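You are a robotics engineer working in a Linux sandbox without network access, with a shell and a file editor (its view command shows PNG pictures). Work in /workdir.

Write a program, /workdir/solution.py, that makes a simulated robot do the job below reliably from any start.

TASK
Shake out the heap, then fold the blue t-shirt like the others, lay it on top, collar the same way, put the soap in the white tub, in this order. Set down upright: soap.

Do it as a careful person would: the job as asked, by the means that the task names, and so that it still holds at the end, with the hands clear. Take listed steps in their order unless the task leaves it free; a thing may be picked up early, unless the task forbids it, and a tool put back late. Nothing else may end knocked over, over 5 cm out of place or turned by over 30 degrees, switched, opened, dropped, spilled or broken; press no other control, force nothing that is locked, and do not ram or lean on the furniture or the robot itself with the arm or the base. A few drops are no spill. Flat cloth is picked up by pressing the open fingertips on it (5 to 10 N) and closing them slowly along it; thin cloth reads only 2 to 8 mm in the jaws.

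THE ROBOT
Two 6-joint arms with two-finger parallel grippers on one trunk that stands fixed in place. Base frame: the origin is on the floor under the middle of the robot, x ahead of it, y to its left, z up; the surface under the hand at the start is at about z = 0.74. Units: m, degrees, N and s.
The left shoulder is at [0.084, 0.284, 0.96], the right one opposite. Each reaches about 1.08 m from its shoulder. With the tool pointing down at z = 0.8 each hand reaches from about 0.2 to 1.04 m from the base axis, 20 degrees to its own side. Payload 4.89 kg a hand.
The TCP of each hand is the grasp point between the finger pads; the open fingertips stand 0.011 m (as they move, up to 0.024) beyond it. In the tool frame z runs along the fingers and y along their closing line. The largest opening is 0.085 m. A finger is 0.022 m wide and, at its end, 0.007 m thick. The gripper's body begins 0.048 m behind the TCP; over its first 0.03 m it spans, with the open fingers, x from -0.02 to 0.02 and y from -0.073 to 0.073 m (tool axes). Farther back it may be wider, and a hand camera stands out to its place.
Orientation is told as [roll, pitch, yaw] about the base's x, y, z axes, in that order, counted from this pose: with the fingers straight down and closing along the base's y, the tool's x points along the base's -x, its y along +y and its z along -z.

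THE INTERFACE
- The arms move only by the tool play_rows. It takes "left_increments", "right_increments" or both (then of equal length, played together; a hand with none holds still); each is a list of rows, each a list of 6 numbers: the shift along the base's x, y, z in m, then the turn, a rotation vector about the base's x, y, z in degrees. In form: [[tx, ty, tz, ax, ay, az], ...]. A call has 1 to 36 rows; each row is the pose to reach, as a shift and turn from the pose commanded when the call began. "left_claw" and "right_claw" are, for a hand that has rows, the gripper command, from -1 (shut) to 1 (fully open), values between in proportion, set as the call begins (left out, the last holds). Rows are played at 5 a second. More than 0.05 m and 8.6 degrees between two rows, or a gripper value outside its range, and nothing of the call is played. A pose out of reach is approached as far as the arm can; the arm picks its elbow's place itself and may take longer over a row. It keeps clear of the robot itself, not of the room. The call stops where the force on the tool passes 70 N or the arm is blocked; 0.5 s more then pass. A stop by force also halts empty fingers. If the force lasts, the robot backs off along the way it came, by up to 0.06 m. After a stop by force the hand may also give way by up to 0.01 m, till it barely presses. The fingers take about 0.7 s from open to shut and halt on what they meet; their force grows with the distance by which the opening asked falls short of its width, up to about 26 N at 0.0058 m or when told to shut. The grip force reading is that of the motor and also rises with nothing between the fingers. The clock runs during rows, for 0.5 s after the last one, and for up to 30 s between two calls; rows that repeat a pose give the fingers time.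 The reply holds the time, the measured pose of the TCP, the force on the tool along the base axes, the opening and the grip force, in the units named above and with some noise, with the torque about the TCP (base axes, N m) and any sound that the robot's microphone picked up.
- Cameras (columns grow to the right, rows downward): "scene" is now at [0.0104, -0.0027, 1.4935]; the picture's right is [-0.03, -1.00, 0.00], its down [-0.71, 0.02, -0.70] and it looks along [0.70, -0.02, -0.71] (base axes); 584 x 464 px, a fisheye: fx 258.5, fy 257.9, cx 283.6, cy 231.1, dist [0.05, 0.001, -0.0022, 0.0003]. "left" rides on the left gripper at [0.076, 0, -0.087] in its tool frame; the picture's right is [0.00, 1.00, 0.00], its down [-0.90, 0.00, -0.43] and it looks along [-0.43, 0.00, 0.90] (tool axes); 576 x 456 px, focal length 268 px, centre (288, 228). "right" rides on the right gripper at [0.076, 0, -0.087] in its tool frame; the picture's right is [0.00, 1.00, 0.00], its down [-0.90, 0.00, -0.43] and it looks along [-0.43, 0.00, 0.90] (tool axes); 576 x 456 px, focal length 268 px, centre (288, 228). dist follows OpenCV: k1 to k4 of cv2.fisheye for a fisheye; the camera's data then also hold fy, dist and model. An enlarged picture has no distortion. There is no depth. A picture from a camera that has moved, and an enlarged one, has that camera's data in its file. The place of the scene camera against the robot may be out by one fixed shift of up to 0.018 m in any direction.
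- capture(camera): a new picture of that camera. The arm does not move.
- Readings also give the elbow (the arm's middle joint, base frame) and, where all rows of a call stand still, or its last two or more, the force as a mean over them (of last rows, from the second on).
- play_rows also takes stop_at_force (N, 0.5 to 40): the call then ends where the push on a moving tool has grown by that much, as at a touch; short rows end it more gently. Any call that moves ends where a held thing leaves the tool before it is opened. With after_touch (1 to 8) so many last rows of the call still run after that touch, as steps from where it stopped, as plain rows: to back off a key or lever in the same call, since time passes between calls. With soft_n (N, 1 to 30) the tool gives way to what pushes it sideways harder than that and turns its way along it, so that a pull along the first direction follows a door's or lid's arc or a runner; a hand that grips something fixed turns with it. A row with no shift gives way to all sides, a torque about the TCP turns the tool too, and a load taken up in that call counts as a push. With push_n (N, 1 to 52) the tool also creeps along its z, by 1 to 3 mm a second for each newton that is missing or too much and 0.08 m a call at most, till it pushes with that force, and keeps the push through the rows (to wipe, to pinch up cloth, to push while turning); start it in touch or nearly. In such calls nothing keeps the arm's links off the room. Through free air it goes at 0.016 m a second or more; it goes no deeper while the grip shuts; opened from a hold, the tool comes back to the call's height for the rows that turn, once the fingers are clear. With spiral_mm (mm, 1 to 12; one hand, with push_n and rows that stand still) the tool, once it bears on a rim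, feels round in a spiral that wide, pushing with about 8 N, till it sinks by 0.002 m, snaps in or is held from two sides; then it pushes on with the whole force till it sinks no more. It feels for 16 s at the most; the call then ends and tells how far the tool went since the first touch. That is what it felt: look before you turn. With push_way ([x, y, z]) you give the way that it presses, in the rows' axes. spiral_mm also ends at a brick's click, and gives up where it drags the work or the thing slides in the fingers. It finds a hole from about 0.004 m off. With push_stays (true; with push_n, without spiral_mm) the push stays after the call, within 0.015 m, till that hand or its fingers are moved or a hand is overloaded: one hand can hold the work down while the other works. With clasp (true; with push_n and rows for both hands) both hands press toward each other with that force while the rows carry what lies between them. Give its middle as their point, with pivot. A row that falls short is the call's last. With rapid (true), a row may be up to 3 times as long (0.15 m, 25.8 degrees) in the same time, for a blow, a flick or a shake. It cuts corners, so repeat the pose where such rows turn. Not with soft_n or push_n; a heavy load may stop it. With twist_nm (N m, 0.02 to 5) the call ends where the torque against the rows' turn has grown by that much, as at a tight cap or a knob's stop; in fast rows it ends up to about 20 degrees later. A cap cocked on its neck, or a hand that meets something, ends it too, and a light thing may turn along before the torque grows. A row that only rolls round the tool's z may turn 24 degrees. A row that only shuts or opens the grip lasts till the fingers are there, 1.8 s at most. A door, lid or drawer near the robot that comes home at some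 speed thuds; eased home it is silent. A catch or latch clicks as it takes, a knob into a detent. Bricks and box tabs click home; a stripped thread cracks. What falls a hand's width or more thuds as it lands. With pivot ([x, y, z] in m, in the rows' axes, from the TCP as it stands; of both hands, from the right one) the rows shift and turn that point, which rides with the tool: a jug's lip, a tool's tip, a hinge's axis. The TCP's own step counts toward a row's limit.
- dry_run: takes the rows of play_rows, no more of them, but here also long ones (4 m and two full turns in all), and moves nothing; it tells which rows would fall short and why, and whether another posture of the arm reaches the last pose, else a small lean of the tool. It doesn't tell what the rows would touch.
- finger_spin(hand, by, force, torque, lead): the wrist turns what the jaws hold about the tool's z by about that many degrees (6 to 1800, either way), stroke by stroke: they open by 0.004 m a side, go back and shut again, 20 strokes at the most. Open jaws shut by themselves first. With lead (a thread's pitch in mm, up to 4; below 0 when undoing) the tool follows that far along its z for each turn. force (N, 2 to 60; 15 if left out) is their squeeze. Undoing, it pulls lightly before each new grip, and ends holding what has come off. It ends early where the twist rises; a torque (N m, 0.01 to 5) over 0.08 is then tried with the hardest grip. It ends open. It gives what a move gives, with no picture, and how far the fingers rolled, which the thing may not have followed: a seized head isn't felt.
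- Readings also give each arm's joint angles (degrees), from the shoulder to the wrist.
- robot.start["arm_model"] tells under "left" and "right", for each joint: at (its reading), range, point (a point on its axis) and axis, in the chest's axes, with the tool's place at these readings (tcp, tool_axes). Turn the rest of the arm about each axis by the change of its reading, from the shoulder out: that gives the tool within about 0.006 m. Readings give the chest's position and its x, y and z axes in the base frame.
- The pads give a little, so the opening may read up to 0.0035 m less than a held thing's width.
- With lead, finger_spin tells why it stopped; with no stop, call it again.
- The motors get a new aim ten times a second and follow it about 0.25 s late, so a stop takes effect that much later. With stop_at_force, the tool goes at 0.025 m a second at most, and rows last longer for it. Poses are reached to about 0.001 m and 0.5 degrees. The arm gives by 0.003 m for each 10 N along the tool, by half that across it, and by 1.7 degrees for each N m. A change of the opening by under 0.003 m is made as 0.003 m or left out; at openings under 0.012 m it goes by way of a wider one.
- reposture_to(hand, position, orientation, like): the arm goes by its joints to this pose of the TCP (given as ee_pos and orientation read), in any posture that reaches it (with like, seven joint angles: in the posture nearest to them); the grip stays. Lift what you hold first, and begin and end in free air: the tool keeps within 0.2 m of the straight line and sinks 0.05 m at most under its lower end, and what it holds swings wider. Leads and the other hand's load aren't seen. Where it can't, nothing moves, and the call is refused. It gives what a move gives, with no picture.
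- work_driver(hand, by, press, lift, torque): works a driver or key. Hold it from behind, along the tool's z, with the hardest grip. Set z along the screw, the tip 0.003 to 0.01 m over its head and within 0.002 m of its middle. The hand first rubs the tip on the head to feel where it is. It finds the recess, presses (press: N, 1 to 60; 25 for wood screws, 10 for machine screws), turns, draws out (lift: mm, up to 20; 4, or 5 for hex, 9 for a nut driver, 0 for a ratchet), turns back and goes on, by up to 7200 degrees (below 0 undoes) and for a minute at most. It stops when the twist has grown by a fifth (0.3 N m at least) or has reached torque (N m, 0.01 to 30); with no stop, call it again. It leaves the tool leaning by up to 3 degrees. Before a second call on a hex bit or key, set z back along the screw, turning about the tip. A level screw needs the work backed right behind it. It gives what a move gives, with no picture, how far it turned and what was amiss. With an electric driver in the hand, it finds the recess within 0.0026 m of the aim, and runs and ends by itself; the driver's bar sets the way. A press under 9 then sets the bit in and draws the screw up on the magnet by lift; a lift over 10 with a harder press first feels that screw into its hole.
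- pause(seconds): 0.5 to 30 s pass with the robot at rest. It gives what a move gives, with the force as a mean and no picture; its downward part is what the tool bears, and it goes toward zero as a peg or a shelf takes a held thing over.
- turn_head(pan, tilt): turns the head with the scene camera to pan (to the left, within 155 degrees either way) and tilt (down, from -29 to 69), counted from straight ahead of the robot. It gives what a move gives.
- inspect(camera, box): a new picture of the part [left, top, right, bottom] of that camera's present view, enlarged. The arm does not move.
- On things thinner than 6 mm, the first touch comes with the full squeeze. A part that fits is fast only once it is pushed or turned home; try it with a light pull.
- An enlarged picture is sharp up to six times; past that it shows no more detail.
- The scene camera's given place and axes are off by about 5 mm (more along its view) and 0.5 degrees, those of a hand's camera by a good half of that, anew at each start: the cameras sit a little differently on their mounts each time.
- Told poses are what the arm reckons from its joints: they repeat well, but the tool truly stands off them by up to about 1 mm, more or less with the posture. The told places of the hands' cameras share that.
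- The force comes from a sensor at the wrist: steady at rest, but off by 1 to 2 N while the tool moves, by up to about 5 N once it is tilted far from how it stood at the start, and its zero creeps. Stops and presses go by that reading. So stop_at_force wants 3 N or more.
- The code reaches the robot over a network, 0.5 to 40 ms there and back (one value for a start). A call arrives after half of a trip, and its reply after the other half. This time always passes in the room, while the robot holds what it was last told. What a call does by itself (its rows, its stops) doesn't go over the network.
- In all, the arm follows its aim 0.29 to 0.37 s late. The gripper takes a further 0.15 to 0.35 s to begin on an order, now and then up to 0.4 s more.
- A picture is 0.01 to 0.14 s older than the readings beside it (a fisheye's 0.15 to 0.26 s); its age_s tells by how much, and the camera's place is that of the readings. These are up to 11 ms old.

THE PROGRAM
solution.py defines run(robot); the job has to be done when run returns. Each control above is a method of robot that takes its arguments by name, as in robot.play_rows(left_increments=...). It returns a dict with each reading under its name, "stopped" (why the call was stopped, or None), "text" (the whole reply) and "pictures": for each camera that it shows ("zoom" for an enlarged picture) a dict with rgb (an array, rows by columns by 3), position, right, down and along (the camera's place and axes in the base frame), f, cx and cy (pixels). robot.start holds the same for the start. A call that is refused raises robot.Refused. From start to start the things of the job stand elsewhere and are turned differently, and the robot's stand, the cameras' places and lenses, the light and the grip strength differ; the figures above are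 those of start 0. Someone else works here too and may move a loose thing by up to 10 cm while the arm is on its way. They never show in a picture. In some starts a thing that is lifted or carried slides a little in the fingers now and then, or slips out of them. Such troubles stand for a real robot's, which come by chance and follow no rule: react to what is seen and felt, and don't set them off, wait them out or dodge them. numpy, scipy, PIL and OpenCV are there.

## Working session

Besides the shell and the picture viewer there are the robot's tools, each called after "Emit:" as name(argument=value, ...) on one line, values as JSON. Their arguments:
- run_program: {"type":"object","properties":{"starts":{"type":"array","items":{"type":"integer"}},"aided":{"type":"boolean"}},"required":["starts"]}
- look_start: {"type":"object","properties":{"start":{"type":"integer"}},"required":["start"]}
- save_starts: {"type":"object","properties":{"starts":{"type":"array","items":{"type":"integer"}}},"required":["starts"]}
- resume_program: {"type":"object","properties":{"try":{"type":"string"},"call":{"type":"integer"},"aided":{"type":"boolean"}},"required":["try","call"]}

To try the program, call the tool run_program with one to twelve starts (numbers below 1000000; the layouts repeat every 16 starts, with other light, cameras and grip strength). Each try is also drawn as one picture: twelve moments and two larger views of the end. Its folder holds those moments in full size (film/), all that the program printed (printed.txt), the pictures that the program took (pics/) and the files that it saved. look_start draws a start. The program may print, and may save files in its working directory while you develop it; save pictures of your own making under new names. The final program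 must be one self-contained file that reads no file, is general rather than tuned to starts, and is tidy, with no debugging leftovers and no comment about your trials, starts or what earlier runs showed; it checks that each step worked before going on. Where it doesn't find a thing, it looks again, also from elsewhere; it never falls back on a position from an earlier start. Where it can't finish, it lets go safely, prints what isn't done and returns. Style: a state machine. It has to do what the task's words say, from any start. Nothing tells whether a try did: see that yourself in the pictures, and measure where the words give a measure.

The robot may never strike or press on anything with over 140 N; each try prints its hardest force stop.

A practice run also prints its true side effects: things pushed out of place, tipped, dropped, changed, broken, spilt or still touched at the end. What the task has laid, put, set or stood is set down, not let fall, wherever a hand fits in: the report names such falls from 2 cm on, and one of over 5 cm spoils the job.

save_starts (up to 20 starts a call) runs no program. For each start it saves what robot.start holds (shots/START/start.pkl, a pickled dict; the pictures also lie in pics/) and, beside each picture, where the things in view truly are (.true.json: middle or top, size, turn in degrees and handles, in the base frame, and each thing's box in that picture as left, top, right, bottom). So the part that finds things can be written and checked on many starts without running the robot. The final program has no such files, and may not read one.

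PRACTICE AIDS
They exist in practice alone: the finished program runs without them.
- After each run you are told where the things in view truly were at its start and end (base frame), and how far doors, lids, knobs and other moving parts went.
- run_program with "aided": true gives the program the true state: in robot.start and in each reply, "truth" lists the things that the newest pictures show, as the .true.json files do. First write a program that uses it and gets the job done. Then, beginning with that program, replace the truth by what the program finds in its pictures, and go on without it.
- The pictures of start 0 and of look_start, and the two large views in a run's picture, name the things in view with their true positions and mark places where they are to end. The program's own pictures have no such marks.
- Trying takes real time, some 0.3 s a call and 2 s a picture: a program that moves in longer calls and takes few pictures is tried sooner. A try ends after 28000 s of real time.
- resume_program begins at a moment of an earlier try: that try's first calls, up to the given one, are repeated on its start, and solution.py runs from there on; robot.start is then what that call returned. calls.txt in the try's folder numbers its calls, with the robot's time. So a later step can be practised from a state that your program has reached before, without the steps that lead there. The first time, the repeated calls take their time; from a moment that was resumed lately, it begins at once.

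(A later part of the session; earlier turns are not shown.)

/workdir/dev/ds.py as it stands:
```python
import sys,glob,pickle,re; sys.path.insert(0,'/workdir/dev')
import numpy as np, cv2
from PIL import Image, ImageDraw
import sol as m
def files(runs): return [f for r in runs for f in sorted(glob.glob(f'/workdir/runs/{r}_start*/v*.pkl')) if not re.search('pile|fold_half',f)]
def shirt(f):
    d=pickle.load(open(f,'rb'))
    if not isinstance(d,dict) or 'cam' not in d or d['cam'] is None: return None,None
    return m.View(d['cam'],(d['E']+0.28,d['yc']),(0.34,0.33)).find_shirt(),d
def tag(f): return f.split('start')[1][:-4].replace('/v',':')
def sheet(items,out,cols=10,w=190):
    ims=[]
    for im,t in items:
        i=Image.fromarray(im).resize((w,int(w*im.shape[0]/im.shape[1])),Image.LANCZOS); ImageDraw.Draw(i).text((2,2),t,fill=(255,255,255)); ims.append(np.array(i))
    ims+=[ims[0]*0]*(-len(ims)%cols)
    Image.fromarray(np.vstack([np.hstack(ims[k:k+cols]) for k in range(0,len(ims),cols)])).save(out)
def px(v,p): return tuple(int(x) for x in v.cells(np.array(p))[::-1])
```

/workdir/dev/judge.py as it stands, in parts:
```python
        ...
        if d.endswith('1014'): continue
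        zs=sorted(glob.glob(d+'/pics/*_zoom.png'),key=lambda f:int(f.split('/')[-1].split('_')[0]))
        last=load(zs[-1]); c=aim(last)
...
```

```bash
cd /workdir; sed -n 900,1230p solution.py
```

```text
        """Sees the shirt in the lane from above, and where the things beside it stand by now."""
        body = self.body
        self.travel({"left": pose(self.spot(0.2, 0.07), 0.46, OUTWARD_YAW["left"]), "right": self.parked("right")})
        self.tub = View(body.capture("right"), self.tub.centre, (0.32, 0.32), grain=0.003).find_tub() or self.tub
        picture = body.capture("left")
        self.soap = View(picture, self.soap.centre, (0.2, 0.2), grain=0.002).find_soap(self.edge, 0.002) or self.soap
        view = View(body.enlarge("left", picture, self.spot(0.28), (0.3, 0.27)), self.spot(0.28), (0.34, 0.33))
        self.choose_lane()
        return view.find_shirt()

    def look_at_pile(self, height):
        above = self.overlook("left", self.pile.centre + [0.03, 0.0], 0.46)
        self.travel({"left": above, "right": self.parked("right")})
        close = self.body.enlarge("left", self.body.capture("left"), self.pile.centre, (0.22, 0.22))
        return View(close, self.pile.centre, (0.25, 0.25), height, 0.001)

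    def look_around(self):
        """Views of the whole table: from the head with the arms out of the way, then from above each half."""
        self.travel({h: self.away(h) for h in HANDS})
        for pan, tilt in ((0, 45), (25, 40), (-25, 40), (0, 30)):
            self.body.call("turn_head", pan=pan, tilt=tilt)
            yield View(self.body.capture("scene"), *TABLE_PLAN, grain=0.003)
        self.travel({h: self.overlook(h, np.array([0.62, SIDE[h] * 0.35]), 0.5) for h in HANDS})
        for hand in HANDS:
            yield View(self.body.capture(hand), *TABLE_PLAN, grain=0.003)


# ---------------------------------------------------------------- the job

class Job(Bench):
    """The state machine. A check looks and names the next state; an action is always followed by its check."""
    MOST_ACTIONS = 80
    ACTIONS_TO_REFOLD = 18
    MOST_TROUBLES = 25

    def __init__(self, robot):
        super().__init__(robot)
        self.steps = ["shake out the heap", "fold the shirt", "lay it on the pile", "put the soap in the tub"]
        self.steps_done = 0
        self.history = []
        self.shirt = self.frame = self.packet = self.plan = self.move = None
        self.checks = {self.draw: self.examine, self.spread: self.examine, self.retrieve: self.examine,
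                       self.smooth: self.examine, self.fold_side: self.check_strip, self.fold_half: self.check_packet,
                       self.stack: self.check_stack, self.align: self.check_stack, self.move_soap: self.check_soap}

    def run(self):
        """Goes from state to state until the job is done or has been tried for long enough."""
        state, troubles = self.survey, 0
        while state and len(self.history) < self.MOST_ACTIONS and troubles < self.MOST_TROUBLES:
            try:
                following = state()
            except Trouble as trouble:
                print(f"{state.__name__}: {trouble}")
                troubles += 1
                following = state
                self.let_go()
            if state in self.checks:
                self.history.append(self.move if state == self.spread else state.__name__)
                print(f"Action {len(self.history)}: {self.history[-1]}")
            state = self.checks.get(state, following)
        with suppress(Trouble):
            self.travel({h: self.away(h) for h in HANDS})
        if self.steps[self.steps_done:]:
            print("Not done: " + ", ".join(self.steps[self.steps_done:]))

    def in_a_row(self, *actions):
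        """How many of the latest actions were among these."""
        return len(list(takewhile(actions.__contains__, reversed(self.history))))

    def let_go(self):
        """Sets down what the hands still hold, and brings them apart if they are close."""
        body = self.body
        poses = {h: body.pose(h) for h in HANDS if EMPTY < body.opening(h) < 0.016}
        if any(p[2] > CLEAR for p in poses.values()):
            shift = self.spot(0.36) - np.mean([p[:2] for p in poses.values()], 0)
            with suppress(Trouble):
                body.move({h: [raised(shifted(p, shift), height) for height in (0.2, 0.04)] for h, p in poses.items()})
        with suppress(Trouble):
            if poses:
                body.stay(poses, 1, 0.04)
        for hand in sorted(HANDS, key=lambda h: body.pose(h)[0]):
            if body.gap({}) < ARM_GAP:
                p = body.pose(hand)
                with suppress(Trouble):
                    body.move({hand: [raised(shifted(p, (0, SIDE[hand] * 0.1)), max(p[2], CLEAR))]})

    # ------------------------------------------------------------ finding things

    def survey(self):
        """Finds the pile and the tub with the head, then measures everything from above."""
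        body = self.body
        for view in self.look_around():
            self.pile, self.tub = view.find_pile() or self.pile, view.find_tub() or self.tub
            if self.pile and self.tub:
                break
        else:
            raise Trouble("the pile or the white tub is not in view")
        pile = None
        for shift in ((0.08, 0.0), (0.0, 0.06), (0.14, -0.1)):
            self.travel({"left": self.overlook("left", self.pile.centre + shift, 0.46), "right": self.parked("right")})
            picture = body.capture("left")
            view = View(picture, self.pile.centre + [0.05, -0.12], (0.45, 0.35), grain=0.002)
            self.edge = view.find_table_edge(self.pile.centre[0] - 0.1) or self.edge
            self.soap = view.find_soap(self.pile.centre[0] - 0.15) or self.soap
            close = body.enlarge("left", picture, self.pile.centre, (0.17, 0.17))
            pile = pile or View(close, self.pile.centre, (0.2, 0.2), grain=0.001).find_pile()
            if pile and self.edge and self.soap:
                self.pile = pile
                self.choose_lane()
                return self.examine
        raise Trouble("the soap, the pile or the table's edge is not in view")

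    # ------------------------------------------------------------ shaking out

    def examine(self):
        """Picks the move that gets the shirt nearer to lying flat, face down, with its hem far."""
        self.steps_done = 0
        shirt = self.shirt = self.look()
        if shirt is None:
            return self.retrieve
        collar, hem = next(iter(shirt.collars(shoulder=0.08)), None), shirt.hem()
        self.frame = self.laid_out(collar)
        if self.frame:
            rolled = SHIRT_LENGTH - np.array([self.frame.reach(shirt.outline, out)[1] for out in (-0.1, 0.1)])
            if hem and rolled.max() < 0.018 + 0.004 * self.in_a_row("smooth") and np.ptp(rolled) < 0.02:
                self.steps_done = 1
                return self.check_strip
            if rolled.max() < 0.06 and self.in_a_row("smooth") < 2:
                return self.smooth
        for self.move, choices in self.spreads(collar, hem):
            self.plan = self.in_a_row(self.move) < 3 and self.plan_pinch(*choices, opening=0.034)
            if self.plan:
                return self.spread
        return self.retrieve if self.in_a_row("draw") % 5 == 4 else self.draw

    def laid_out(self, collar):
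        """The frame from the neck toward the hem if the shirt lies open and face down with its hem far, else None."""
        shirt = self.shirt
        if not (collar and self.in_a_row("smooth", "hem")) or shirt.shows_print:
            return None
        neck = collar.frame.origin
        frame = Frame(neck, unit([0.36, np.mean(Frame(neck, AHEAD).span(shirt.outline, 0.36))]))
        sides = np.abs([frame.span(shirt.outline, up) for up in (0.08, 0.3, 0.38)])
        area = (frame.measure(shirt.points)[0] < UPPER_LENGTH).sum() * shirt.view.grain ** 2
        enough = (0.925 - 0.007 * self.history.count("hem")) * UPPER_AREA
        whole = area > enough and sides.min() > 0.14 and sides.sum(1).min() > 0.3
        straight = abs(angle_of(frame.up)) < 15 and abs(frame.left @ collar.frame.up) < 0.2
        return frame if whole and straight and neck[0] > self.edge - 0.012 else None

    def spreads(self, collar, hem):
        """The pairs of places to spread the shirt by, the most promising first."""
        shirt = self.shirt
        if not self.history or self.in_a_row("hem", "shoulders", "side", "open", "smooth") >= 12:
            return
        trailing = hem and hem.frame.up[0] > -0.5
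        flat = trailing and hem.is_open
        if flat and (not collar or length(collar.frame.origin - hem.frame.origin) > SHIRT_LENGTH - 0.035):
            inside = 0.003 * hem.frame.up + 0.01 * np.outer((-1, 1), hem.frame.left)
            yield "hem", self.edge_grips(hem.corners + inside, at_neck=False)
        for beyond in (0.08, 0.13) if collar else ():
            index = collar.tips + np.array([-1, 1]) * round(beyond / shirt.STEP)
            yield "shoulders", self.edge_grips(shirt.point(index) + 0.008 * collar.frame.up, at_neck=True)
        if collar or flat:
            down = collar.frame.up if collar else -hem.frame.up
            pairs = [(shirt.end(unit(down + 0.8 * out)), shirt.end(unit(out - 0.4 * down)))
                     for out in (perp(down), -perp(down)) if out[0] < 0.7]
            yield "side", [grips for a, b in pairs if length(a - b) > 0.2 for grips in self.corner_grips(a, b)]
        if trailing:
            yield "open", self.corner_grips(*hem.corners)
        if self.in_a_row("draw", "retrieve"):
            a, b = shirt.end(AHEAD), shirt.partner(shirt.end(AHEAD))
        else:
            a, b = (shirt.end(unit([-1, y])) for y in (0.8, -0.8))
        if b is not None and length(a - b) > 0.17:
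            yield "open", self.corner_grips(a, b)

    def edge_grips(self, places, at_neck):
        """The left hand takes the wearer's right side, unless that crosses the arms. The places run anticlockwise."""
        left, right = places[::-1] if at_neck == self.shirt.shows_print else places
        turn = turn_to_level(left, right)
        grips = {h: Grip(place, unit(right - left), -turn) for h, place in zip(HANDS, (left, right))}
        return [grips] if abs(turn) < 125 else []

    def corner_grip(self, corner, yaw):
        inward = self.shirt.inward(corner)
        place = corner + 0.018 * inward
        place[0] = max(place[0], self.edge + 0.015)
        return Grip(place, perp(inward), yaw)

    def corner_grips(self, *corners):
        """The ways in which the two hands can take two corners without crossing."""
        ways = [(pair, turn_to_level(*pair)) for pair in (corners, corners[::-1])]
        return [{h: self.corner_grip(corner, OUTWARD_YAW[h] / 2 - 0.6 * turn) for h, corner in zip(HANDS, pair)}
                for pair, turn in ways if abs(turn) < 125]

    def draw(self):
        """Takes the shirt up by its nearest corner, so that the farthest one comes to trail."""
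        corner = self.shirt.end(-AHEAD)
        plan = self.plan_pinch(*({h: self.corner_grip(corner, OUTWARD_YAW[h] / 3)} for h in HANDS), opening=0.045)
        self.draw_in(self.pinch(plan, 0.045, thickness=0.014))

    def retrieve(self):
        """Takes the shirt up by its middle, wherever it lies."""
        shirt = self.shirt = next(filter(None, (view.find_shirt() for view in self.look_around())), None)
        if shirt is None:
            raise Trouble("the blue shirt is not in view")
        place = shirt.middle()
        under = [box for box in self.obstacles()[1:4] if box.distance(np.array([[*place, 0]]))[0] < 0.03]
        floor = max([box.top + 0.005 for box in under], default=0)
        place = shirt.view.lifted(place, floor + 0.02)
        plan = self.plan_pinch(*({h: Grip(place, AHEAD, OUTWARD_YAW[h], floor=floor)} for h in HANDS), opening=0.06)
        self.draw_in(self.pinch(plan, 0.06, thickness=0.03))

    def draw_in(self, holds):
        """Shakes the shirt from one hand and draws it onto the table over the edge."""
        (hand, held), = holds.items()
        high = {hand: pose(self.spot(0.16), 0.58, held[3])}
        self.carry([{hand: raised(held, 0.16 + 2.2 * max(0, abs(held[1] - self.lane) - 0.15))}, high], 0.4)
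        self.shake(high)
        far = self.spot(min(0.56, 1.04 - self.edge), SIDE[hand] * 0.03)
        end = self.spot(min(0.56, 0.97 - self.edge), SIDE[hand] * 0.08)
        way = [(self.spot(-0.05), 0.56), (self.spot(-0.05), 0.2), (self.spot(0.06), 0.06), (far, 0.04), (end, 0.025)]
        self.carry([{hand: pose(place, height, held[3])} for place, height in way], [0.3, 0.4, 0.25, 0.25, 0.25])
        self.body.stay([hand], 1, 0.045)

    def spread(self):
        """Shakes the shirt out between two corners and draws it flat onto the table over the edge."""
        held = self.pinch(self.plan, 0.034, thickness=0.01)
        line, middle = held["left"][:2] - held["right"][:2], (held["left"][:2] + held["right"][:2]) / 2
        turn, width = turn_to_level(held["left"][:2], held["right"][:2]), min(length(line), 0.46)
        yaws = {h: np.clip(held[h][3] + turn, MIDDLE_YAW[h] - 150, MIDDLE_YAW[h] + 150) for h in HANDS}

        def lifting(t):
            centre, way = middle + t * (self.spot(0.1) - middle), heading(angle_of(line) + t * turn)
            return {h: pose(centre + SIDE[h] * way * width / 2, 0.1 + 0.48 * t ** 1.5, p[3] + t * (yaws[h] - p[3]),
                            p[4:] * (1 - t * t)) for h, p in held.items()}

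        def stop(depth, height, wider=0.0, free=(-1, 1)):
            ys = self.lane + np.array([1, -1]) * (width + wider) / 2
            ys = np.clip(ys + np.clip((np.clip(ys, *free) - ys).sum(), -0.04, 0.04), *free)
            return {h: pose((self.edge + depth, y), height, yaws[h]) for h, y in zip(HANDS, ys)}

        self.carry([lifting(t) for t in np.linspace(0, 1, 5)], 0.4)
        self.carry([stop(0.1, 0.58, min(0.1, 0.48 - width))], stop_at_force=3)
        width = self.body.pose("left")[1] - self.body.pose("right")[1] - 0.012
        self.shake(stop(0.1, 0.6))
        free = np.add(self.free_span(0.35, 0.55), (0.05, -0.05))
        front = max(-0.09, 0.28 - self.edge)
        end = {"side": 0.435, "hem": 0.455 if self.shirt.shows_print else 0.48}.get(self.move, 0.48)
        way = [stop(front, 0.58), stop(front, 0.25), stop(0.1, 0.11), stop(0.3, 0.09),
               stop(end - 0.04, 0.05, free=free), stop(end, 0.014, free=free)]
        self.carry(way, [0.3, 0.4, 0.25, 0.25, 0.25, 0.25])
        self.comb({h: unit([1, 0.5 * SIDE[h]]) for h in HANDS}, 0.03, 0.015)

    def smooth(self):
        """Flicks the hem over where it has turned back."""
        frame = self.frame
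        ends = {h: min(frame.reach(self.shirt.outline, SIDE[h] * 0.1)[1], SHIRT_LENGTH - 0.025) for h in HANDS}
        self.stroke({h: [pose(frame.place(up, SIDE[h] * 0.1), height, OUTWARD_YAW[h], 20 * frame.up)
                         for up, height in ((2 * end - SHIRT_LENGTH - 0.03, 0.006), (end - 0.02, 0.006),
                                            (end - 0.005, 0.016), (SHIRT_LENGTH + 0.005, 0.016))]
                     for h, end in ends.items()}, 0.06)

    # ------------------------------------------------------------ folding

    @property
    def strip_width(self):
        """A little less than the pile's width, for the folds ease out when the shirt is moved."""
        return self.pile.size[1] - 0.01

    def follow_strip(self):
        """Sees the shirt anew and sets the frame on its middle line. Returns whether it is still in place."""
        shirt = self.shirt = self.look()
        necks = [collar.frame.origin for collar in shirt.collars(shoulder=0.01)] if shirt else []
        neck = next((neck for neck in necks if length(neck - self.frame.origin) < 0.04), None)
        if neck is None:
            return False
        frame, half = Frame(neck, self.frame.up), self.strip_width / 2
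        edges = np.array(frame.span(shirt.outline, 0.4))
        aside = np.mean(edges - np.sign(edges) * np.where(np.abs(edges) > half + 0.035, HEM_WIDTH / 2, half))
        self.frame = Frame(neck, unit(frame.place(0.4, aside) - neck))
        return True

    def check_strip(self):
        """Finds what still lies outside the strip that the shirt is to be folded to."""
        folds = self.in_a_row("fold_side", "fold_half")
        if folds and not self.follow_strip() or folds > 5:
            return self.draw if self.shirt else self.retrieve
        outline, half = self.shirt.outline, self.strip_width / 2
        up, left = self.frame.measure(outline)
        for hand, edge in zip(HANDS, np.abs(self.frame.span(outline, 0.3))[::-1]):
            out = SIDE[hand] * left
            corner = np.where(up > 0.36, out + 0.5 * up, -1).argmax()
            sleeve = np.where(up < 0.3, out - 0.5 * np.maximum(0, up - 0.16), -1).argmax()
            ends = ((hand, corner, half + 0.035), (OTHER[hand], sleeve, min(half + 0.035, edge + 0.02)))
            self.plan = hand, {h: outline[k] for h, k, limit in ends if out[k] > limit}
            if self.plan[1]:
                return self.fold_side
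        sides = np.abs([self.frame.span(outline, height) for height in (0.06, 0.15, 0.25, 0.35, 0.43)])
        if sides.min() < half - 0.03 or abs(np.median(sides.sum(1)) - 2 * half) > 0.025 * self.slack() \
                or up.max() < SHIRT_LENGTH - 0.03:
            print("The sides are not folded evenly.")
            return self.draw
        return self.fold_half

    def fold_side(self):
        """Folds one side in over the back: its own hand takes the hem corner, the other hand the sleeve."""
        (hand, ends), frame = self.plan, self.frame
        side, other = SIDE[hand], OTHER[hand]
        combs = {hand: -0.8 * side * frame.left, other: -0.4 * side * frame.left}

        def grip(h, depth):
            if h == hand:
                return Grip(ends[h] - 0.02 * frame.up - 0.008 * side * frame.left, frame.left, 0, slew=45)
            return Grip(ends[h] + depth * self.shirt.inward(ends[h], 0.08), frame.up, OUTWARD_YAW[h], slew=45)

        def way(h, p, hem_lean):
            in_bend, least, end, lean = (0.022, 0.03, 0.018, hem_lean) if h == hand else (0.052, 0.07, 0.024, 40)
            up, left = frame.measure(p[:2])
            goal = min(self.strip_width + in_bend - side * left, side * left - least)
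            path = arc(p, frame.place(up, side * goal), least, end, lean)
            return [*path, shifted(path[-1], 0.05 * combs[h], 0.06)]

        for depth, hem_lean in product((0.016, 0.028, 0.045, 0.065), (35, 15)):
            grips = {h: grip(h, depth) for h in ends}
            plan = self.plan_pinch(grips, opening=0.032, onward=partial(way, hem_lean=hem_lean))
            if plan:
                break
        held = self.pinch(plan, 0.032)
        self.body.move({h: way(h, p, hem_lean)[:-1] for h, p in held.items()}, 0.15)
        self.check_hold(held)
```

```bash
cd /workdir; sed -n 1230,1500p solution.py
```

```text
        self.check_hold(held)
        self.comb({h: combs[h] for h in held})

    def see_hem(self, place):
        """The middle of the strip's far end as the head sees it near that place; or None."""
        body, half = self.body, (0.075, 0.17)
        view = View(body.enlarge("scene", body.capture("scene"), place, half), place, half, 0.012)
        for outline in view.blobs(view.blue, 0.004)[:1]:
            frame = Frame(place, self.frame.up)
            end = np.median([frame.reach(outline, out)[1] for out in (-0.05, -0.025, 0, 0.025, 0.05)])
            right, left = frame.span(outline, end - 0.025)
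            if abs(left - right - self.strip_width) < 0.045:
                return frame.place(end, (right + left) / 2)
        return None

    def fold_half(self):
        """Draws the strip nearer by its shoulders and lays them over onto the hem, where that has come to lie."""
        body, outline, frame = self.body, self.shirt.outline, self.frame
        end = np.median([frame.reach(outline, out)[1] for out in (-0.05, -0.025, 0, 0.025, 0.05)])
        hem = frame.place(end, np.mean(frame.span(outline, end - 0.04)))
        body.call("turn_head", pan=0, tilt=45)
        before = self.see_hem(hem)
        grips = {}
        for h, edge in zip(HANDS, frame.span(outline, 0.05)[::-1]):
            out = SIDE[h] * np.clip(abs(edge) - 0.022, 0.068, 0.082)
            shoulder = frame.place(frame.reach(outline, out)[0] + 0.02, out)
            grips[h] = Grip(shoulder, frame.up, OUTWARD_YAW[h], scoop=4, slew=15)
        held = self.pinch(self.plan_pinch(grips, opening=0.044), 0.044, thickness=0.012)
        room = min(p[0] - body.arms[h].nearest(p[1]) for h, p in held.items())
        drawn = -frame.up * min(frame.origin[0] - self.edge + 0.19, room)
        self.carry([{h: shifted(p, share * drawn, 0.018) for h, p in held.items()} for share in (0.02, 1)], 0.15)
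        after = self.see_hem(hem + drawn)
        hem = hem + (drawn - 0.01 * frame.up if before is None or after is None else after - before)
        aside = np.mean(frame.span(outline, 0.06)) / 2
        goals = {h: hem - frame.measure(p[:2])[0] * frame.up + (frame.measure(p[:2])[1] - aside) * frame.left
                 for h, p in held.items()}
        body.move({h: arc(body.pose(h), goal, 0.16, 0.022, 40) for h, goal in goals.items()}, 0.2)
        self.check_hold(HANDS)
        self.comb({h: frame.up for h in HANDS})

    def slack(self):
        """From the fourth folding on, each one makes the checks a little less strict."""
        return float(np.clip(0.7 + 0.1 * self.history.count("fold_half"), 1, 1.3))

    def check_packet(self):
        """Measures the folded shirt against the pile; one that is not neat is shaken out again."""
        self.shirt = self.look()
        if self.shirt is None:
            return self.examine
        self.packet = self.shirt.packet(angle_of(self.frame.up), 0.012)
        if self.packet.box.size[0] > 0.4:
            return self.check_strip
        flaws = self.packet.flaws(self.pile, 1.15 * self.slack())
        if flaws or self.in_a_row("stack") > 2:
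            print("The fold is not neat: " + ", ".join(flaws))
            return self.retrieve
        self.steps_done = 2
        self.pile = self.look_at_pile(PILE.foot).find_pile() or self.pile
        return self.stack

    # ------------------------------------------------------------ stacking

    def stack(self):
        """Lifts the folded shirt by its two sides, near the collar, and draws it onto the pile."""
        box, frame, pile, right_arm = self.packet.box, self.packet.frame, self.pile, self.body.arms["right"]
        ahead, hang = box.size[0] / 2 - 0.04, box.size[0] - 0.04
        sides = dict(zip(HANDS, frame.span(self.packet.outline, ahead)[::-1]))
        across = heading(min(box.yaw, 9) + 90)
        grips = {h: Grip(frame.place(ahead, sides[h] - SIDE[h] * 0.02), -SIDE[h] * across, 90 - 90 * SIDE[h],
                         scoop=10, slew=0) for h in HANDS}
        held = self.pinch(self.plan_pinch(grips, opening=0.06), 0.06, force=9, thickness=0.02)

        def stop(centre, yaw, back, height):
            """The hands as they hold the shirt lying at that place, drawn back and raised."""
            axes = Frame(centre, heading(yaw))
            return {h: pose(axes.place(ahead - back, sides[h] - SIDE[h] * 0.024), height, p[3] + yaw - box.yaw,
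                            -SIDE[h] * 25 * axes.left) for h, p in held.items()}

        def over_pile(back, height, short=(0, 0)):
            return stop(pile.centre + short, pile.yaw, back, pile.top + height)

        def in_reach(poses):
            return right_arm.slack(right_arm.fit(poses["right"])) > 0.004

        lift = [(0.02, 0.06), (0.09, hang - 0.04), (0.14, hang + 0.08)]
        lay = [(hang + 0.03, hang + 0.035), (hang + 0.02, hang - 0.02), (0.09, 0.09), (0.03, 0.04), (0.008, 0.027),
               (-0.002, 0.015)]
        short = np.zeros(2)
        while not in_reach(over_pile(*lay[-2], short)):
            short += 0.004 * unit(right_arm.base[:2] - pile.centre)
        stops = [over_pile(*step, short) for step in lay]
        self.carry([stop(box.centre, box.yaw, *step) for step in lift], 0.15)
        self.carry(stops[:-1], [0.2] + [0.15] * 4)
        if in_reach(stops[-1]):
            self.carry(stops[-1:], 0.15)
            self.comb({h: SIDE[h] * pile.axes[1] for h in HANDS}, 0.04)
        else:
            self.comb({"right": -pile.axes[1]}, 0.04)
            self.carry([{"left": over_pile(*step)["left"]} for step in ((-0.004, 0.04), (-0.002, 0.02))], 0.08)
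            self.comb({"left": pile.axes[1]}, 0.04)

    def check_stack(self):
        """Measures how the shirt lies on the pile."""
        view = self.look_at_pile(self.pile.top + 0.006)
        shirt = self.shirt = view.find_shirt()
        if shirt is None or length(shirt.middle() - self.pile.centre) > 0.15:
            return self.check_packet
        self.packet = shirt.packet(self.pile.yaw, view.height)
        flaws = self.packet.flaws(self.pile, self.slack())
        offsets = (self.packet.box.corners() - self.pile.corners()) @ self.pile.axes.T
        askew = np.abs(offsets).max() > 0.019 * self.slack()
        if not askew and (view.red & (length(view.xy - self.pile.centre) < 0.19)).sum() * view.grain ** 2 > 0.006:
            flaws.append("the pile has moved")
        if shirt.creases(self.packet.box) > 0.145 * self.slack():
            flaws.append("creases")
        if askew and not flaws and self.in_a_row("align") < 3:
            return self.align
        if flaws or askew:
            print("The shirt does not lie neatly on the pile: " + ", ".join(flaws or ["askew"]))
            if len(self.history) + self.ACTIONS_TO_REFOLD <= self.MOST_ACTIONS:
                return self.retrieve
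            print("Not done: fold the shirt neatly")
        self.steps_done = 3
        return self.check_soap

    def align(self):
        """Pulls the shirt into place on the pile by the corner that has to lead."""
        box = self.packet.box
        corners = box.corners()
        shifts = replace(self.pile, size=box.size).corners() - corners
        pulls = [(corners[k] + 0.035 * unit(corners[(k + turn) % 4] - corners[k]),
                  unit(corners[(k - turn) % 4] - corners[k]), shifts[k]) for k, turn in product(range(4), (1, -1))]
        place, inward, shift = min(pulls, key=lambda pull: pull[1] @ pull[2])
        grip = Grip(place + 0.018 * inward, inward, -45, scoop=7, slew=0, floor=self.pile.top + 0.005)
        held = self.pinch(self.plan_pinch({"left": grip}, opening=0.055), 0.055, force=9, thickness=0.015)["left"]
        self.carry([{"left": shifted(held, share * (shift + 0.006 * inward), 0.015)} for share in (0, 1)], 0.06)
        self.comb({"left": -inward}, 0.04, 0.02)

    # ------------------------------------------------------------ the soap

    def see_soap(self, place):
        """The soap as a hand's camera sees it from above and aside of that place; or None."""
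        hand = "left" if place[1] > self.lane - 0.02 else "right"
        for shift in ((-0.06, 0.0), (0.0, SIDE[hand] * 0.04)):
            self.travel({hand: self.overlook(hand, place + shift, 0.28), OTHER[hand]: self.away(OTHER[hand])})
            soap = View(self.body.capture(hand), place, (0.17, 0.17), grain=0.001).find_soap(self.edge)
            if soap:
                return soap
        return None

    def find_soap(self):
        soap = self.see_soap(self.soap.centre)
        if soap:
            return soap
        for outline in [o for view in self.look_around() for o in view.soap_outlines(self.edge)][:3]:
            soap = self.see_soap(outline.mean(0))
            if soap:
                return soap
        raise Trouble("the soap is not in view")

    def find_tub(self):
        self.travel({"left": self.away("left"), "right": self.parked("right")})
        tub = View(self.body.capture("right"), self.tub.centre, (0.32, 0.32), grain=0.003).find_tub()
        tub = tub or next(filter(None, (view.find_tub() for view in self.look_around())), None)
        if tub is None:
            raise Trouble("the white tub is not in view")
        return tub

    def check_soap(self):
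        self.tub = self.find_tub()
        self.soap = self.find_soap()
        self.choose_lane()
        if self.tub.distance(np.c_[self.soap.corners(), np.zeros(4) - 1]).max() < -0.015:
            self.steps_done = 4
            return None
        return self.move_soap

    def move_soap(self):
        """Carries the soap into the tub, or as far as the middle of the table for the other hand to take it on."""
        body, soap = self.body, self.soap
        grip = Grip(soap.centre, soap.axes[1], 0, slew=0, floor=0.026)
        options = [(cost + 5 * (h == "left"), h, p)
                   for h in HANDS for cost, p in self.pinch_poses(h, grip, 0.07, self.obstacles()[:-2])]
        if not options:
            raise Trouble("the soap cannot be reached")
        _, hand, p = min(options, key=lambda option: option[0])
        self.travel({hand: backed(p, 0.1), OTHER[hand]: self.away(OTHER[hand])}, 0.07)
        seen = View(body.capture(hand), soap.centre, (0.1, 0.1), grain=0.001).find_soap(self.edge)
        if seen is None or length(seen.centre - soap.centre) > 0.012 or abs(wrap(seen.yaw - soap.yaw, 180)) > 12:
            raise Trouble("the soap is no longer where it was")
        p = shifted(p, seen.centre - soap.centre)
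        body.move({hand: [backed(p, 0.055)]}, 0.2)
        if body.move({hand: [p]}, 0.08, stop_at_force=4):
            body.move({hand: [backed(p, 0.1)]}, 0.12)
            raise Trouble("a finger came down on something")
        body.stay([hand], 1, 0.0)
        try:
            if abs(body.opening(hand) - SOAP.size[1]) > 0.006:
                raise Trouble("the hand does not hold the soap")
            self.carry_soap(hand, body.pose(hand))
        finally:
            self.soap = replace(soap, centre=body.pose(hand)[:2])
            self.set_down(hand)

    def soap_goal(self, hand, held, *places):
        """The least turned pose with the soap upright at the first of these places that is in reach; or None."""
        for place, turn in product(places, sorted(range(-180, 181, 15), key=abs)):
            p = pose(place, held[2], held[3] + turn, length(held[4:]) * heading(angle_of(held[4:]) + turn))
            if abs(p[3] - MIDDLE_YAW[hand]) < 150 and self.body.arms[hand].slack(p) > 0.015:
                return p
        return None

    def carry_soap(self, hand, held):
        """Takes the soap over the tub's rim and down inside; where that cannot be done, to the middle of the table."""
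        low, over, tub = 0.018, TUB.top + 0.035, self.tub
        gate = self.soap_goal(hand, held, *(self.spot(depth) for depth in np.arange(held[0] - self.edge, 0, -0.03)))
        relay = self.soap_goal(hand, held, *(self.spot(depth) for depth in (0.25, 0.2, 0.15)))
        if gate is None or relay is None:
            raise Trouble("the soap cannot be carried upright")
        goal = self.soap_goal(hand, held, *(tub.centre + shift * unit(gate[:2] - tub.centre) for shift in (0, 0.03)))
        self.carry([{hand: shifted(p, 0, low)} for p in (held, gate)], [0.08, 0.15])
        if goal is not None:
            self.carry([{hand: shifted(p, 0, over)} for p in (gate, gate, goal)], 0.15)
            self.body.move({hand: [shifted(goal, 0, low)]}, 0.1, stop_at_force=4)
            if self.body.pose(hand)[2] < goal[2] + TUB.top / 2:
                return
            self.carry([{hand: shifted(p, 0, over)} for p in (goal, goal, relay)], 0.15)
        self.carry([{hand: shifted(relay, 0, low)}], 0.15)

    def set_down(self, hand):
        """Lowers what the hand holds till it stands, lets go and rises."""
        body = self.body
        if body.opening(hand) > 0.016:
            body.move({hand: [raised(body.pose(hand), 0.004)]}, 0.02, stop_at_force=4)
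        body.stay([hand], 1, min(body.opening(hand) + 0.025, WIDE))
        body.move({hand: [backed(body.pose(hand), 0.1)]}, 0.12)


def run(robot):
    Job(robot).run()
```

```bash
cd /workdir/dev; sed -i "s/        zs=sorted/        if d.endswith('1014'): continue\n        zs=sorted/" judge.py; python3 judge.py 050; ls ../runs/050_start1014; head -40 ../runs/050_start1014/calls.txt; head -30 ../runs/050_start1014/printed.txt
```

```text
1012 pile [0.674 0.426] [0.233 0.21 ] shirt [0.231 0.217] corner off 0.007 turn -0.2 out 0.006 fill 0.97 sun 0.146 -0.003 crease 0.102
1013 pile [0.63  0.387] [0.231 0.208] shirt [0.235 0.223] corner off 0.012 turn 0.8 out 0.008 fill 0.97 sun 0.142 0.006 crease 0.065
1015 pile [0.519 0.545] [0.233 0.209] shirt [0.232 0.218] corner off 0.007 turn 0.8 out 0.008 fill 0.99 sun 0.150 0.004 crease 0.066
1016 pile [0.522 0.434] [0.235 0.212] shirt [0.239 0.223] corner off 0.011 turn 0.4 out 0.002 fill 0.98 sun 0.158 -0.001 crease 0.072
1017 pile [0.629 0.428] [0.235 0.212] shirt [0.235 0.222] corner off 0.006 turn 0.2 out 0.009 fill 0.99 sun 0.144 0.007 crease 0.095
1018 pile [0.572 0.507] [0.233 0.21 ] shirt [0.23  0.225] corner off 0.019 turn -2.2 out 0.007 fill 0.96 sun 0.144 0.015 crease 0.078
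1019 pile [0.536 0.598] [0.234 0.211] shirt [0.236 0.22 ] corner off 0.015 turn -2.1 out 0.009 fill 0.98 sun 0.147 0.010 crease 0.075
1020 pile [0.671 0.56 ] [0.233 0.21 ] shirt [0.232 0.214] corner off 0.007 turn -1.4 out 0.010 fill 0.98 sun 0.143 0.015 crease 0.071
1021 pile [0.616 0.461] [0.235 0.212] shirt [0.237 0.222] corner off 0.007 turn -0.3 out 0.008 fill 0.98 sun 0.149 0.007 crease 0.091
1022 pile [0.667 0.452] [0.233 0.21 ] shirt [0.238 0.204] corner off 0.011 turn -0.3 out 0.008 fill 0.98 sun 0.144 -0.000 crease 0.095
1023 pile [0.676 0.448] [0.233 0.21 ] shirt [0.234 0.21 ] corner off 0.008 turn 1.6 out 0.007 fill 0.98 sun 0.147 -0.008 crease 0.051
calls.txt
film
film.png
pics
printed.txt
solution.py
1 2.4 s play_rows
2 3.5 s turn_head
3 3.5 s capture
4 5.7 s play_rows
5 5.7 s capture
6 5.8 s inspect
7 7.8 s play_rows
8 7.8 s capture
9 7.8 s capture
10 7.9 s inspect
11 11.2 s play_rows
12 13.5 s play_rows
13 15.1 s play_rows
14 18.0 s play_rows
15 20.2 s play_rows
16 22.8 s play_rows
17 28.7 s play_rows
18 30.8 s play_rows
19 33.2 s play_rows
20 33.2 s capture
21 33.3 s capture
22 33.4 s inspect
23 36.9 s play_rows
24 39.2 s play_rows
25 44.8 s play_rows
26 47.2 s play_rows
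27 49.7 s play_rows
28 53.9 s play_rows
29 55.9 s play_rows
30 55.9 s capture
31 56.0 s capture
32 56.1 s inspect
33 58.5 s play_rows
34 59.5 s turn_head
35 59.5 s capture
36 60.9 s turn_head
37 60.9 s capture
38 62.5 s turn_head
39 62.5 s capture
40 63.9 s turn_head
Action 1: draw
draw: a move ended early: stopped in row 18 (left hand): the held thing left the tool; the commanded pose is now the measured one
Action 2: draw
retrieve: the fingers do not get hold of the cloth
Action 3: retrieve
retrieve: the fingers do not get hold of the cloth
Action 4: retrieve
retrieve: the fingers do not get hold of the cloth
Action 5: retrieve
retrieve: the fingers do not get hold of the cloth
Action 6: retrieve
retrieve: the fingers do not get hold of the cloth
Action 7: retrieve
retrieve: the fingers do not get hold of the cloth
Action 8: retrieve
retrieve: the fingers do not get hold of the cloth
Action 9: retrieve
retrieve: the fingers do not get hold of the cloth
Action 10: retrieve
retrieve: the fingers do not get hold of the cloth
Action 11: retrieve
retrieve: the fingers do not get hold of the cloth
Action 12: retrieve
retrieve: the fingers do not get hold of the cloth
Action 13: retrieve
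retrieve: the fingers do not get hold of the cloth
Action 14: retrieve
retrieve: the fingers do not get hold of the cloth
Action 15: retrieve
retrieve: the fingers do not get hold of the cloth
```

View /workdir/dev/v/a.png

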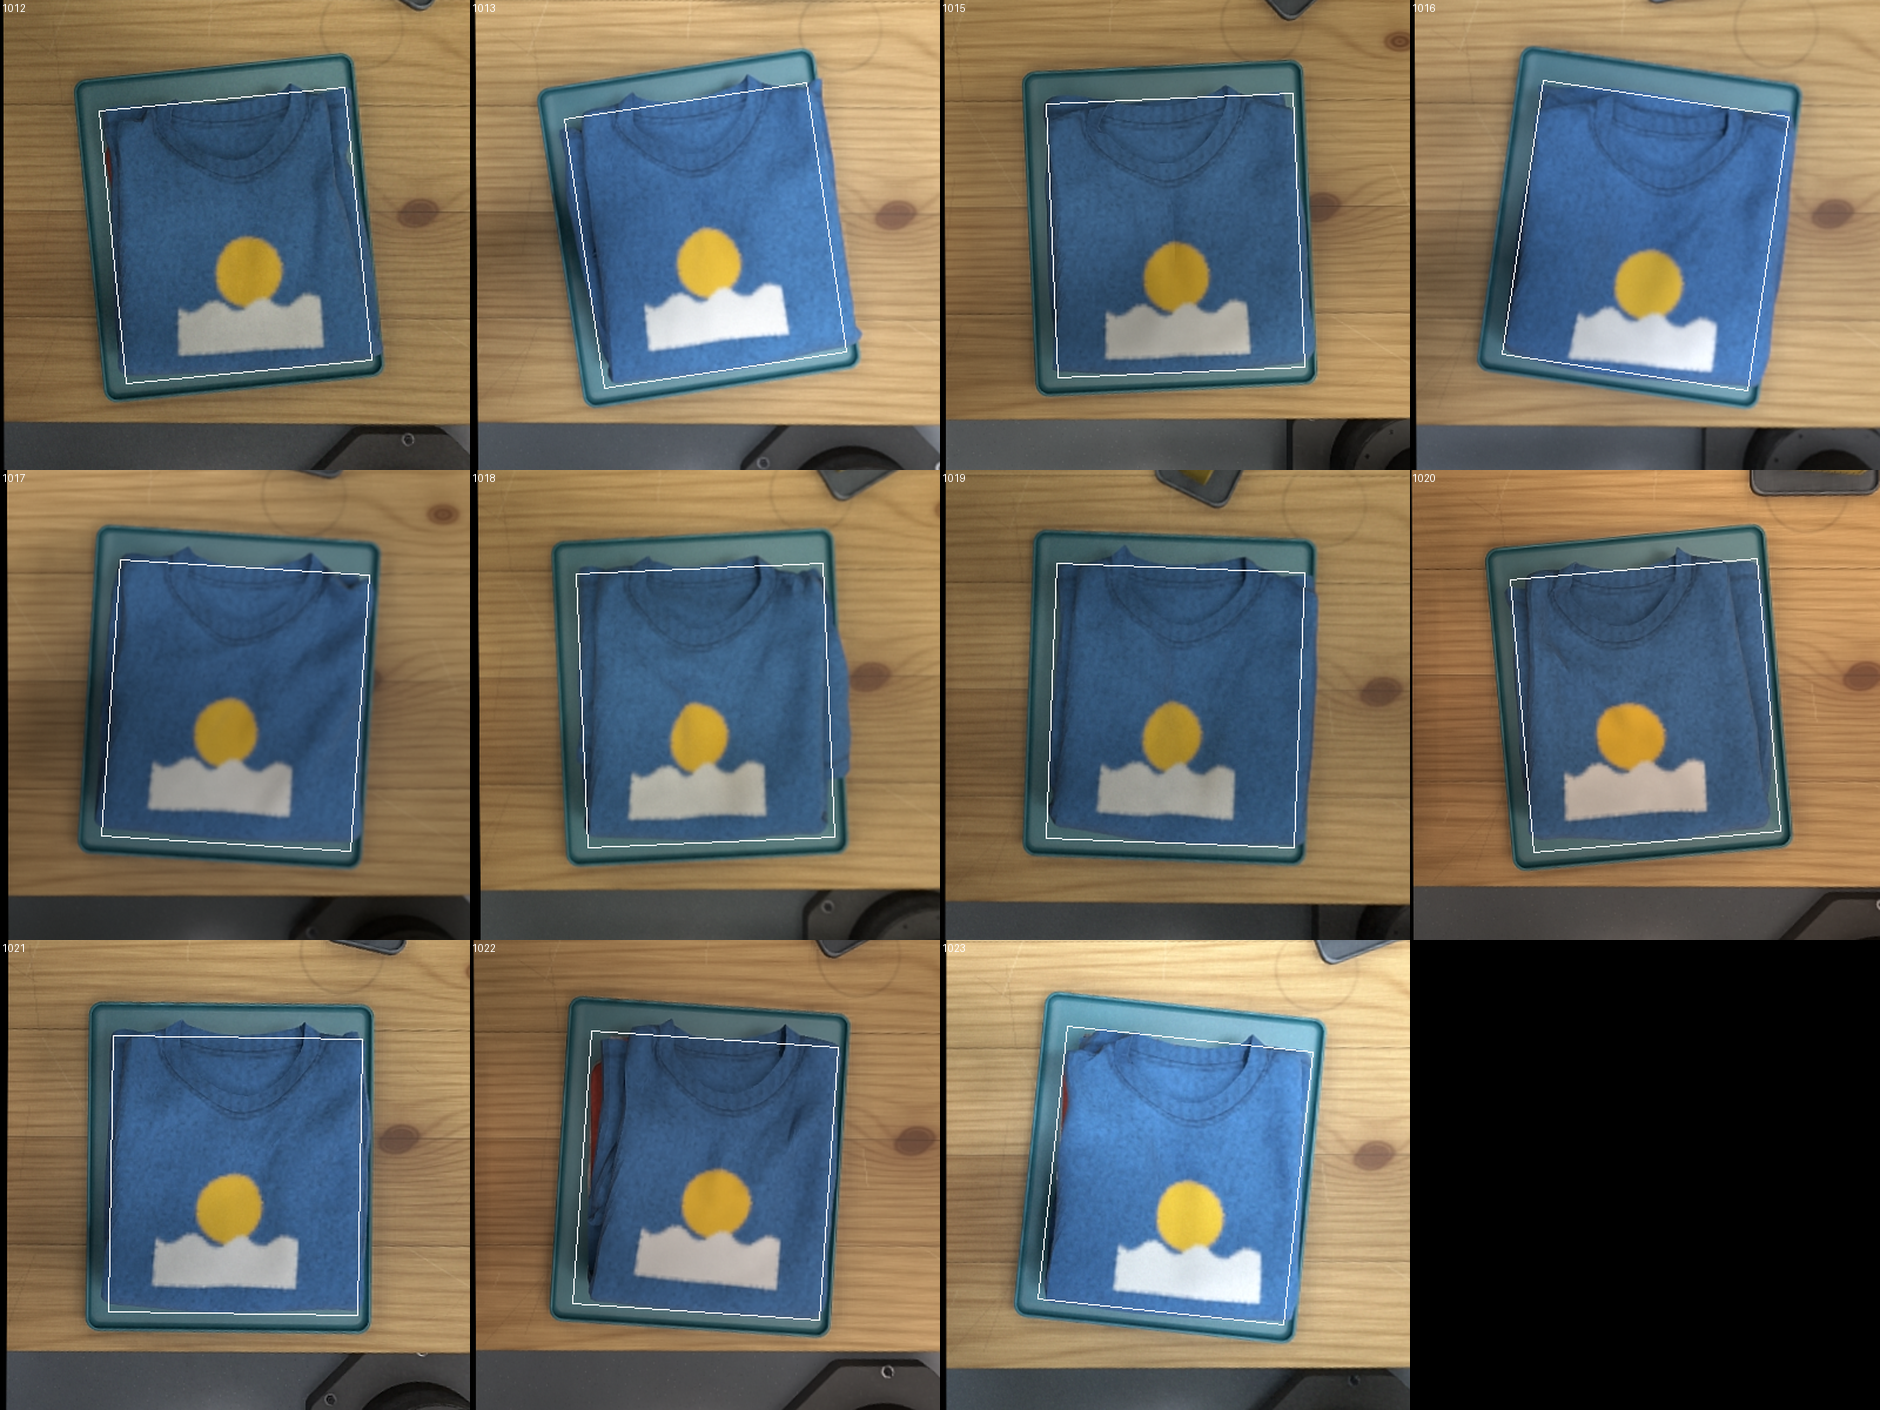

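View /workdir/runs/050_start1014/film.png

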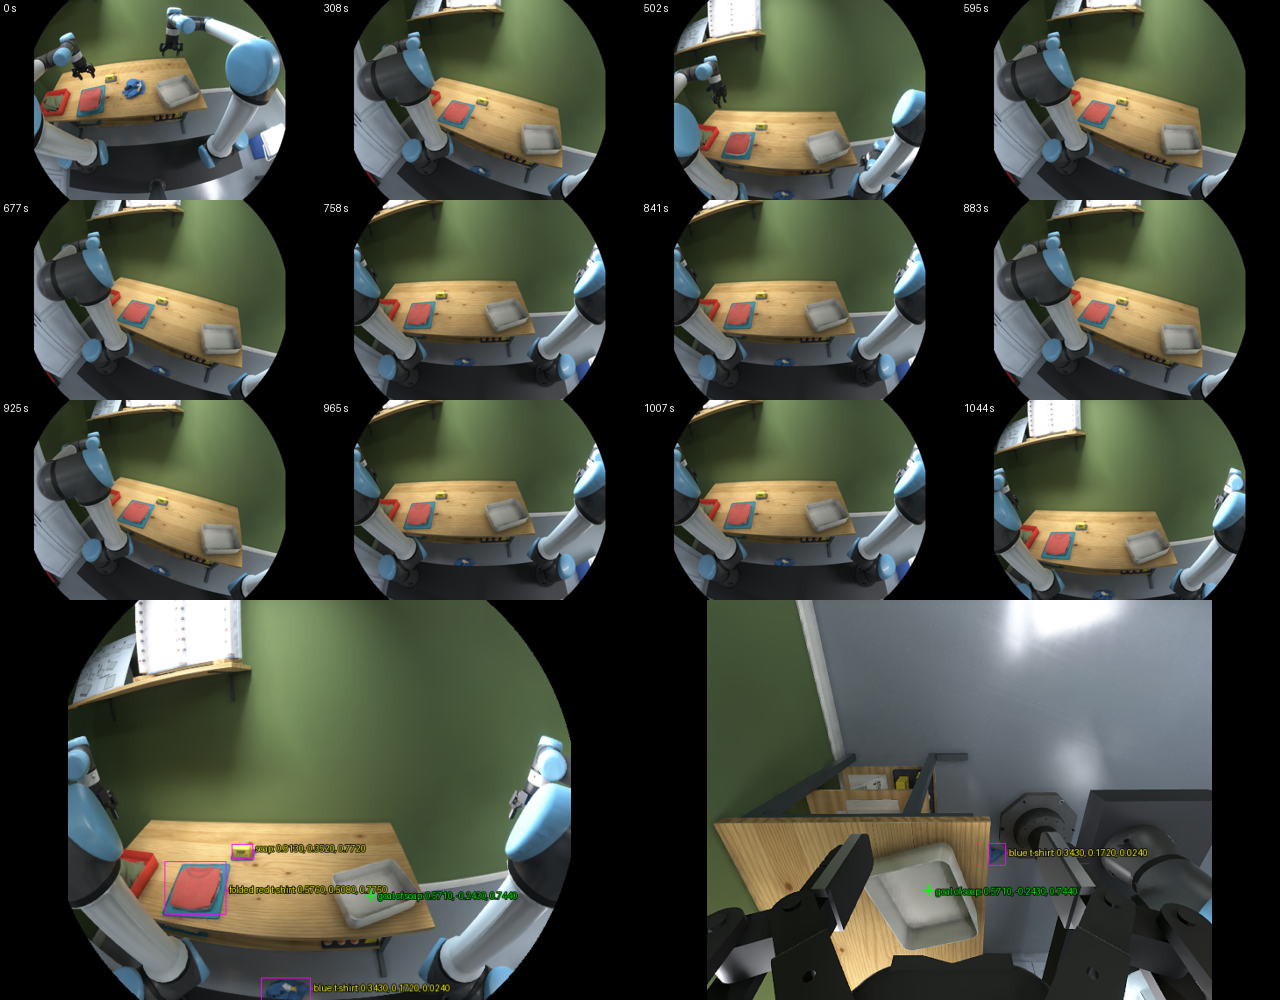

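```bash
cd /workdir; ls runs/050_start1014/pics | head -40; cat dev/build.py; cat dev/mont.py; ls dev dev/parts
```

```text
000_left.json
000_left.png
000_right.json
000_right.png
000_scene.json
000_scene.png
003_scene.json
003_scene.png
005_left.json
005_left.png
006_zoom.json
006_zoom.png
008_right.json
008_right.png
009_left.json
009_left.png
010_zoom.json
010_zoom.png
023_right.json
023_right.png
024_left.json
024_left.png
025_zoom.json
025_zoom.png
036_right.json
036_right.png
037_left.json
037_left.png
038_zoom.json
038_zoom.png
042_scene.json
042_scene.png
044_scene.json
044_scene.png
046_scene.json
046_scene.png
048_scene.json
048_scene.png
050_left.json
050_left.png
import sys,glob
# build.py [final] : parts -> dev/sol.py ; solution.py = sol (+ dev tail unless final)
src=''.join(open(f).read() for f in sorted(glob.glob('/workdir/dev/parts/[1-9]*.py'))).rstrip()+'\n'
open('/workdir/dev/sol.py','w').write(src)
if 'final' in sys.argv: open('/workdir/solution.py','w').write(src)
else:
    tail=open('/workdir/dev/tail.py').read()
    for a in sys.argv[1:]: tail+='\n'+open(f'/workdir/dev/{a}.py').read()
    open('/workdir/solution.py','w').write(src+'\n\n'+tail)
import sys,numpy as np,glob
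from PIL import Image,ImageDraw
# mont.py out cols width files...
out,cols,w=sys.argv[1],int(sys.argv[2]),int(sys.argv[3]); fs=sys.argv[4:]
fs=[f for f in fs if "*" not in f]; ims=[Image.open(f).convert("RGB") for f in fs]
ims=[i.resize((w,int(i.height*w/i.width)),Image.LANCZOS) for i in ims]
h=max(i.height for i in ims); rows=(len(ims)+cols-1)//cols
M=Image.new('RGB',(w*cols,h*rows))
for k,(i,f) in enumerate(zip(ims,fs)):
    ImageDraw.Draw(i).text((3,3),f.split('/')[-1][:-4],fill=(255,255,0))
    M.paste(i,(k%cols*w,k//cols*h))
M.save(out)
dev:
__pycache__
body.py
build.py
cal.py
cal_test.py
cast.npy
core.py
dry.py
dry2.py
dry3.py
dry4.py
ds.py
e1.py
e2.py
e3.py
ed.py
exp1.py
exp2.py
exp3.py
exp4.py
exp5.py
exp6.py
fake.py
fake2.py
judge.py
kin.py
lib.py
mont.py
old
parts
parts_036
parts_043
parts_044b
parts_049
parts_050
replay.py
rows.py
short.py
sol.py
solution_049.py
solution_050.py
summ.py
t_a.py
t_all.py
t_aug.py
t_aug2.py
t_cal2.py
t_cast.py
t_cast2.py
t_col.py
t_collar.py
t_cr.py
t_diff.py
t_exp.py
t_flat.py
t_free.py
t_gap.py
t_h2.py
t_head.py
t_hem.py
t_lay.py
t_layout.py
t_lq.py
t_lq2.py
t_p2.py
t_pack.py
t_pile.py
t_plan.py
t_pol.py
t_press.py
t_s2.py
t_s3.py
t_s4.py
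t_s5.py
t_s6.py
t_s7.py
t_side.py
t_sm.py
t_soap.py
t_span.py
t_st.py
t_tb.py
t_tub.py
t_white.py
t_why.py
t_why2.py
tail.py
v
viz.py
x1.py
x10.py
x11.py
x12.py
x13.py
x2.py
x3.py
x4.py
x5.py
x6.py
x7.py
x8.py
x9.py

dev/parts:
10_geometry.py
20_body.py
30_sight.py
40_shirt.py
50_work.py
60_job.py
70_fold.py
80_soap.py
90_run.py
```

```bash
cd /workdir/runs; grep -H "left the tool\|does not hold the cloth" 0[345]*_start*/printed.txt | cut -c1-150; ls -d 0[345]*_start* | wc -l
```

```text
049_start1000/printed.txt:spread: a move ended early: stopped in row 4 (left hand): the held thing left the tool; the commanded pose is now the measur
049_start1001/printed.txt:spread: a move ended early: stopped in row 4 (right hand): the held thing left the tool; the commanded pose is now the measu
049_start1010/printed.txt:spread: a hand does not hold the cloth
050_start1014/printed.txt:draw: a move ended early: stopped in row 18 (left hand): the held thing left the tool; the commanded pose is now the measure
050_start1020/printed.txt:spread: a move ended early: stopped in row 5 (left hand): the held thing left the tool; the commanded pose is now the measur
050_start1021/printed.txt:spread: a move ended early: stopped in row 5 (right hand): the held thing left the tool; the commanded pose is now the measu
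103
```

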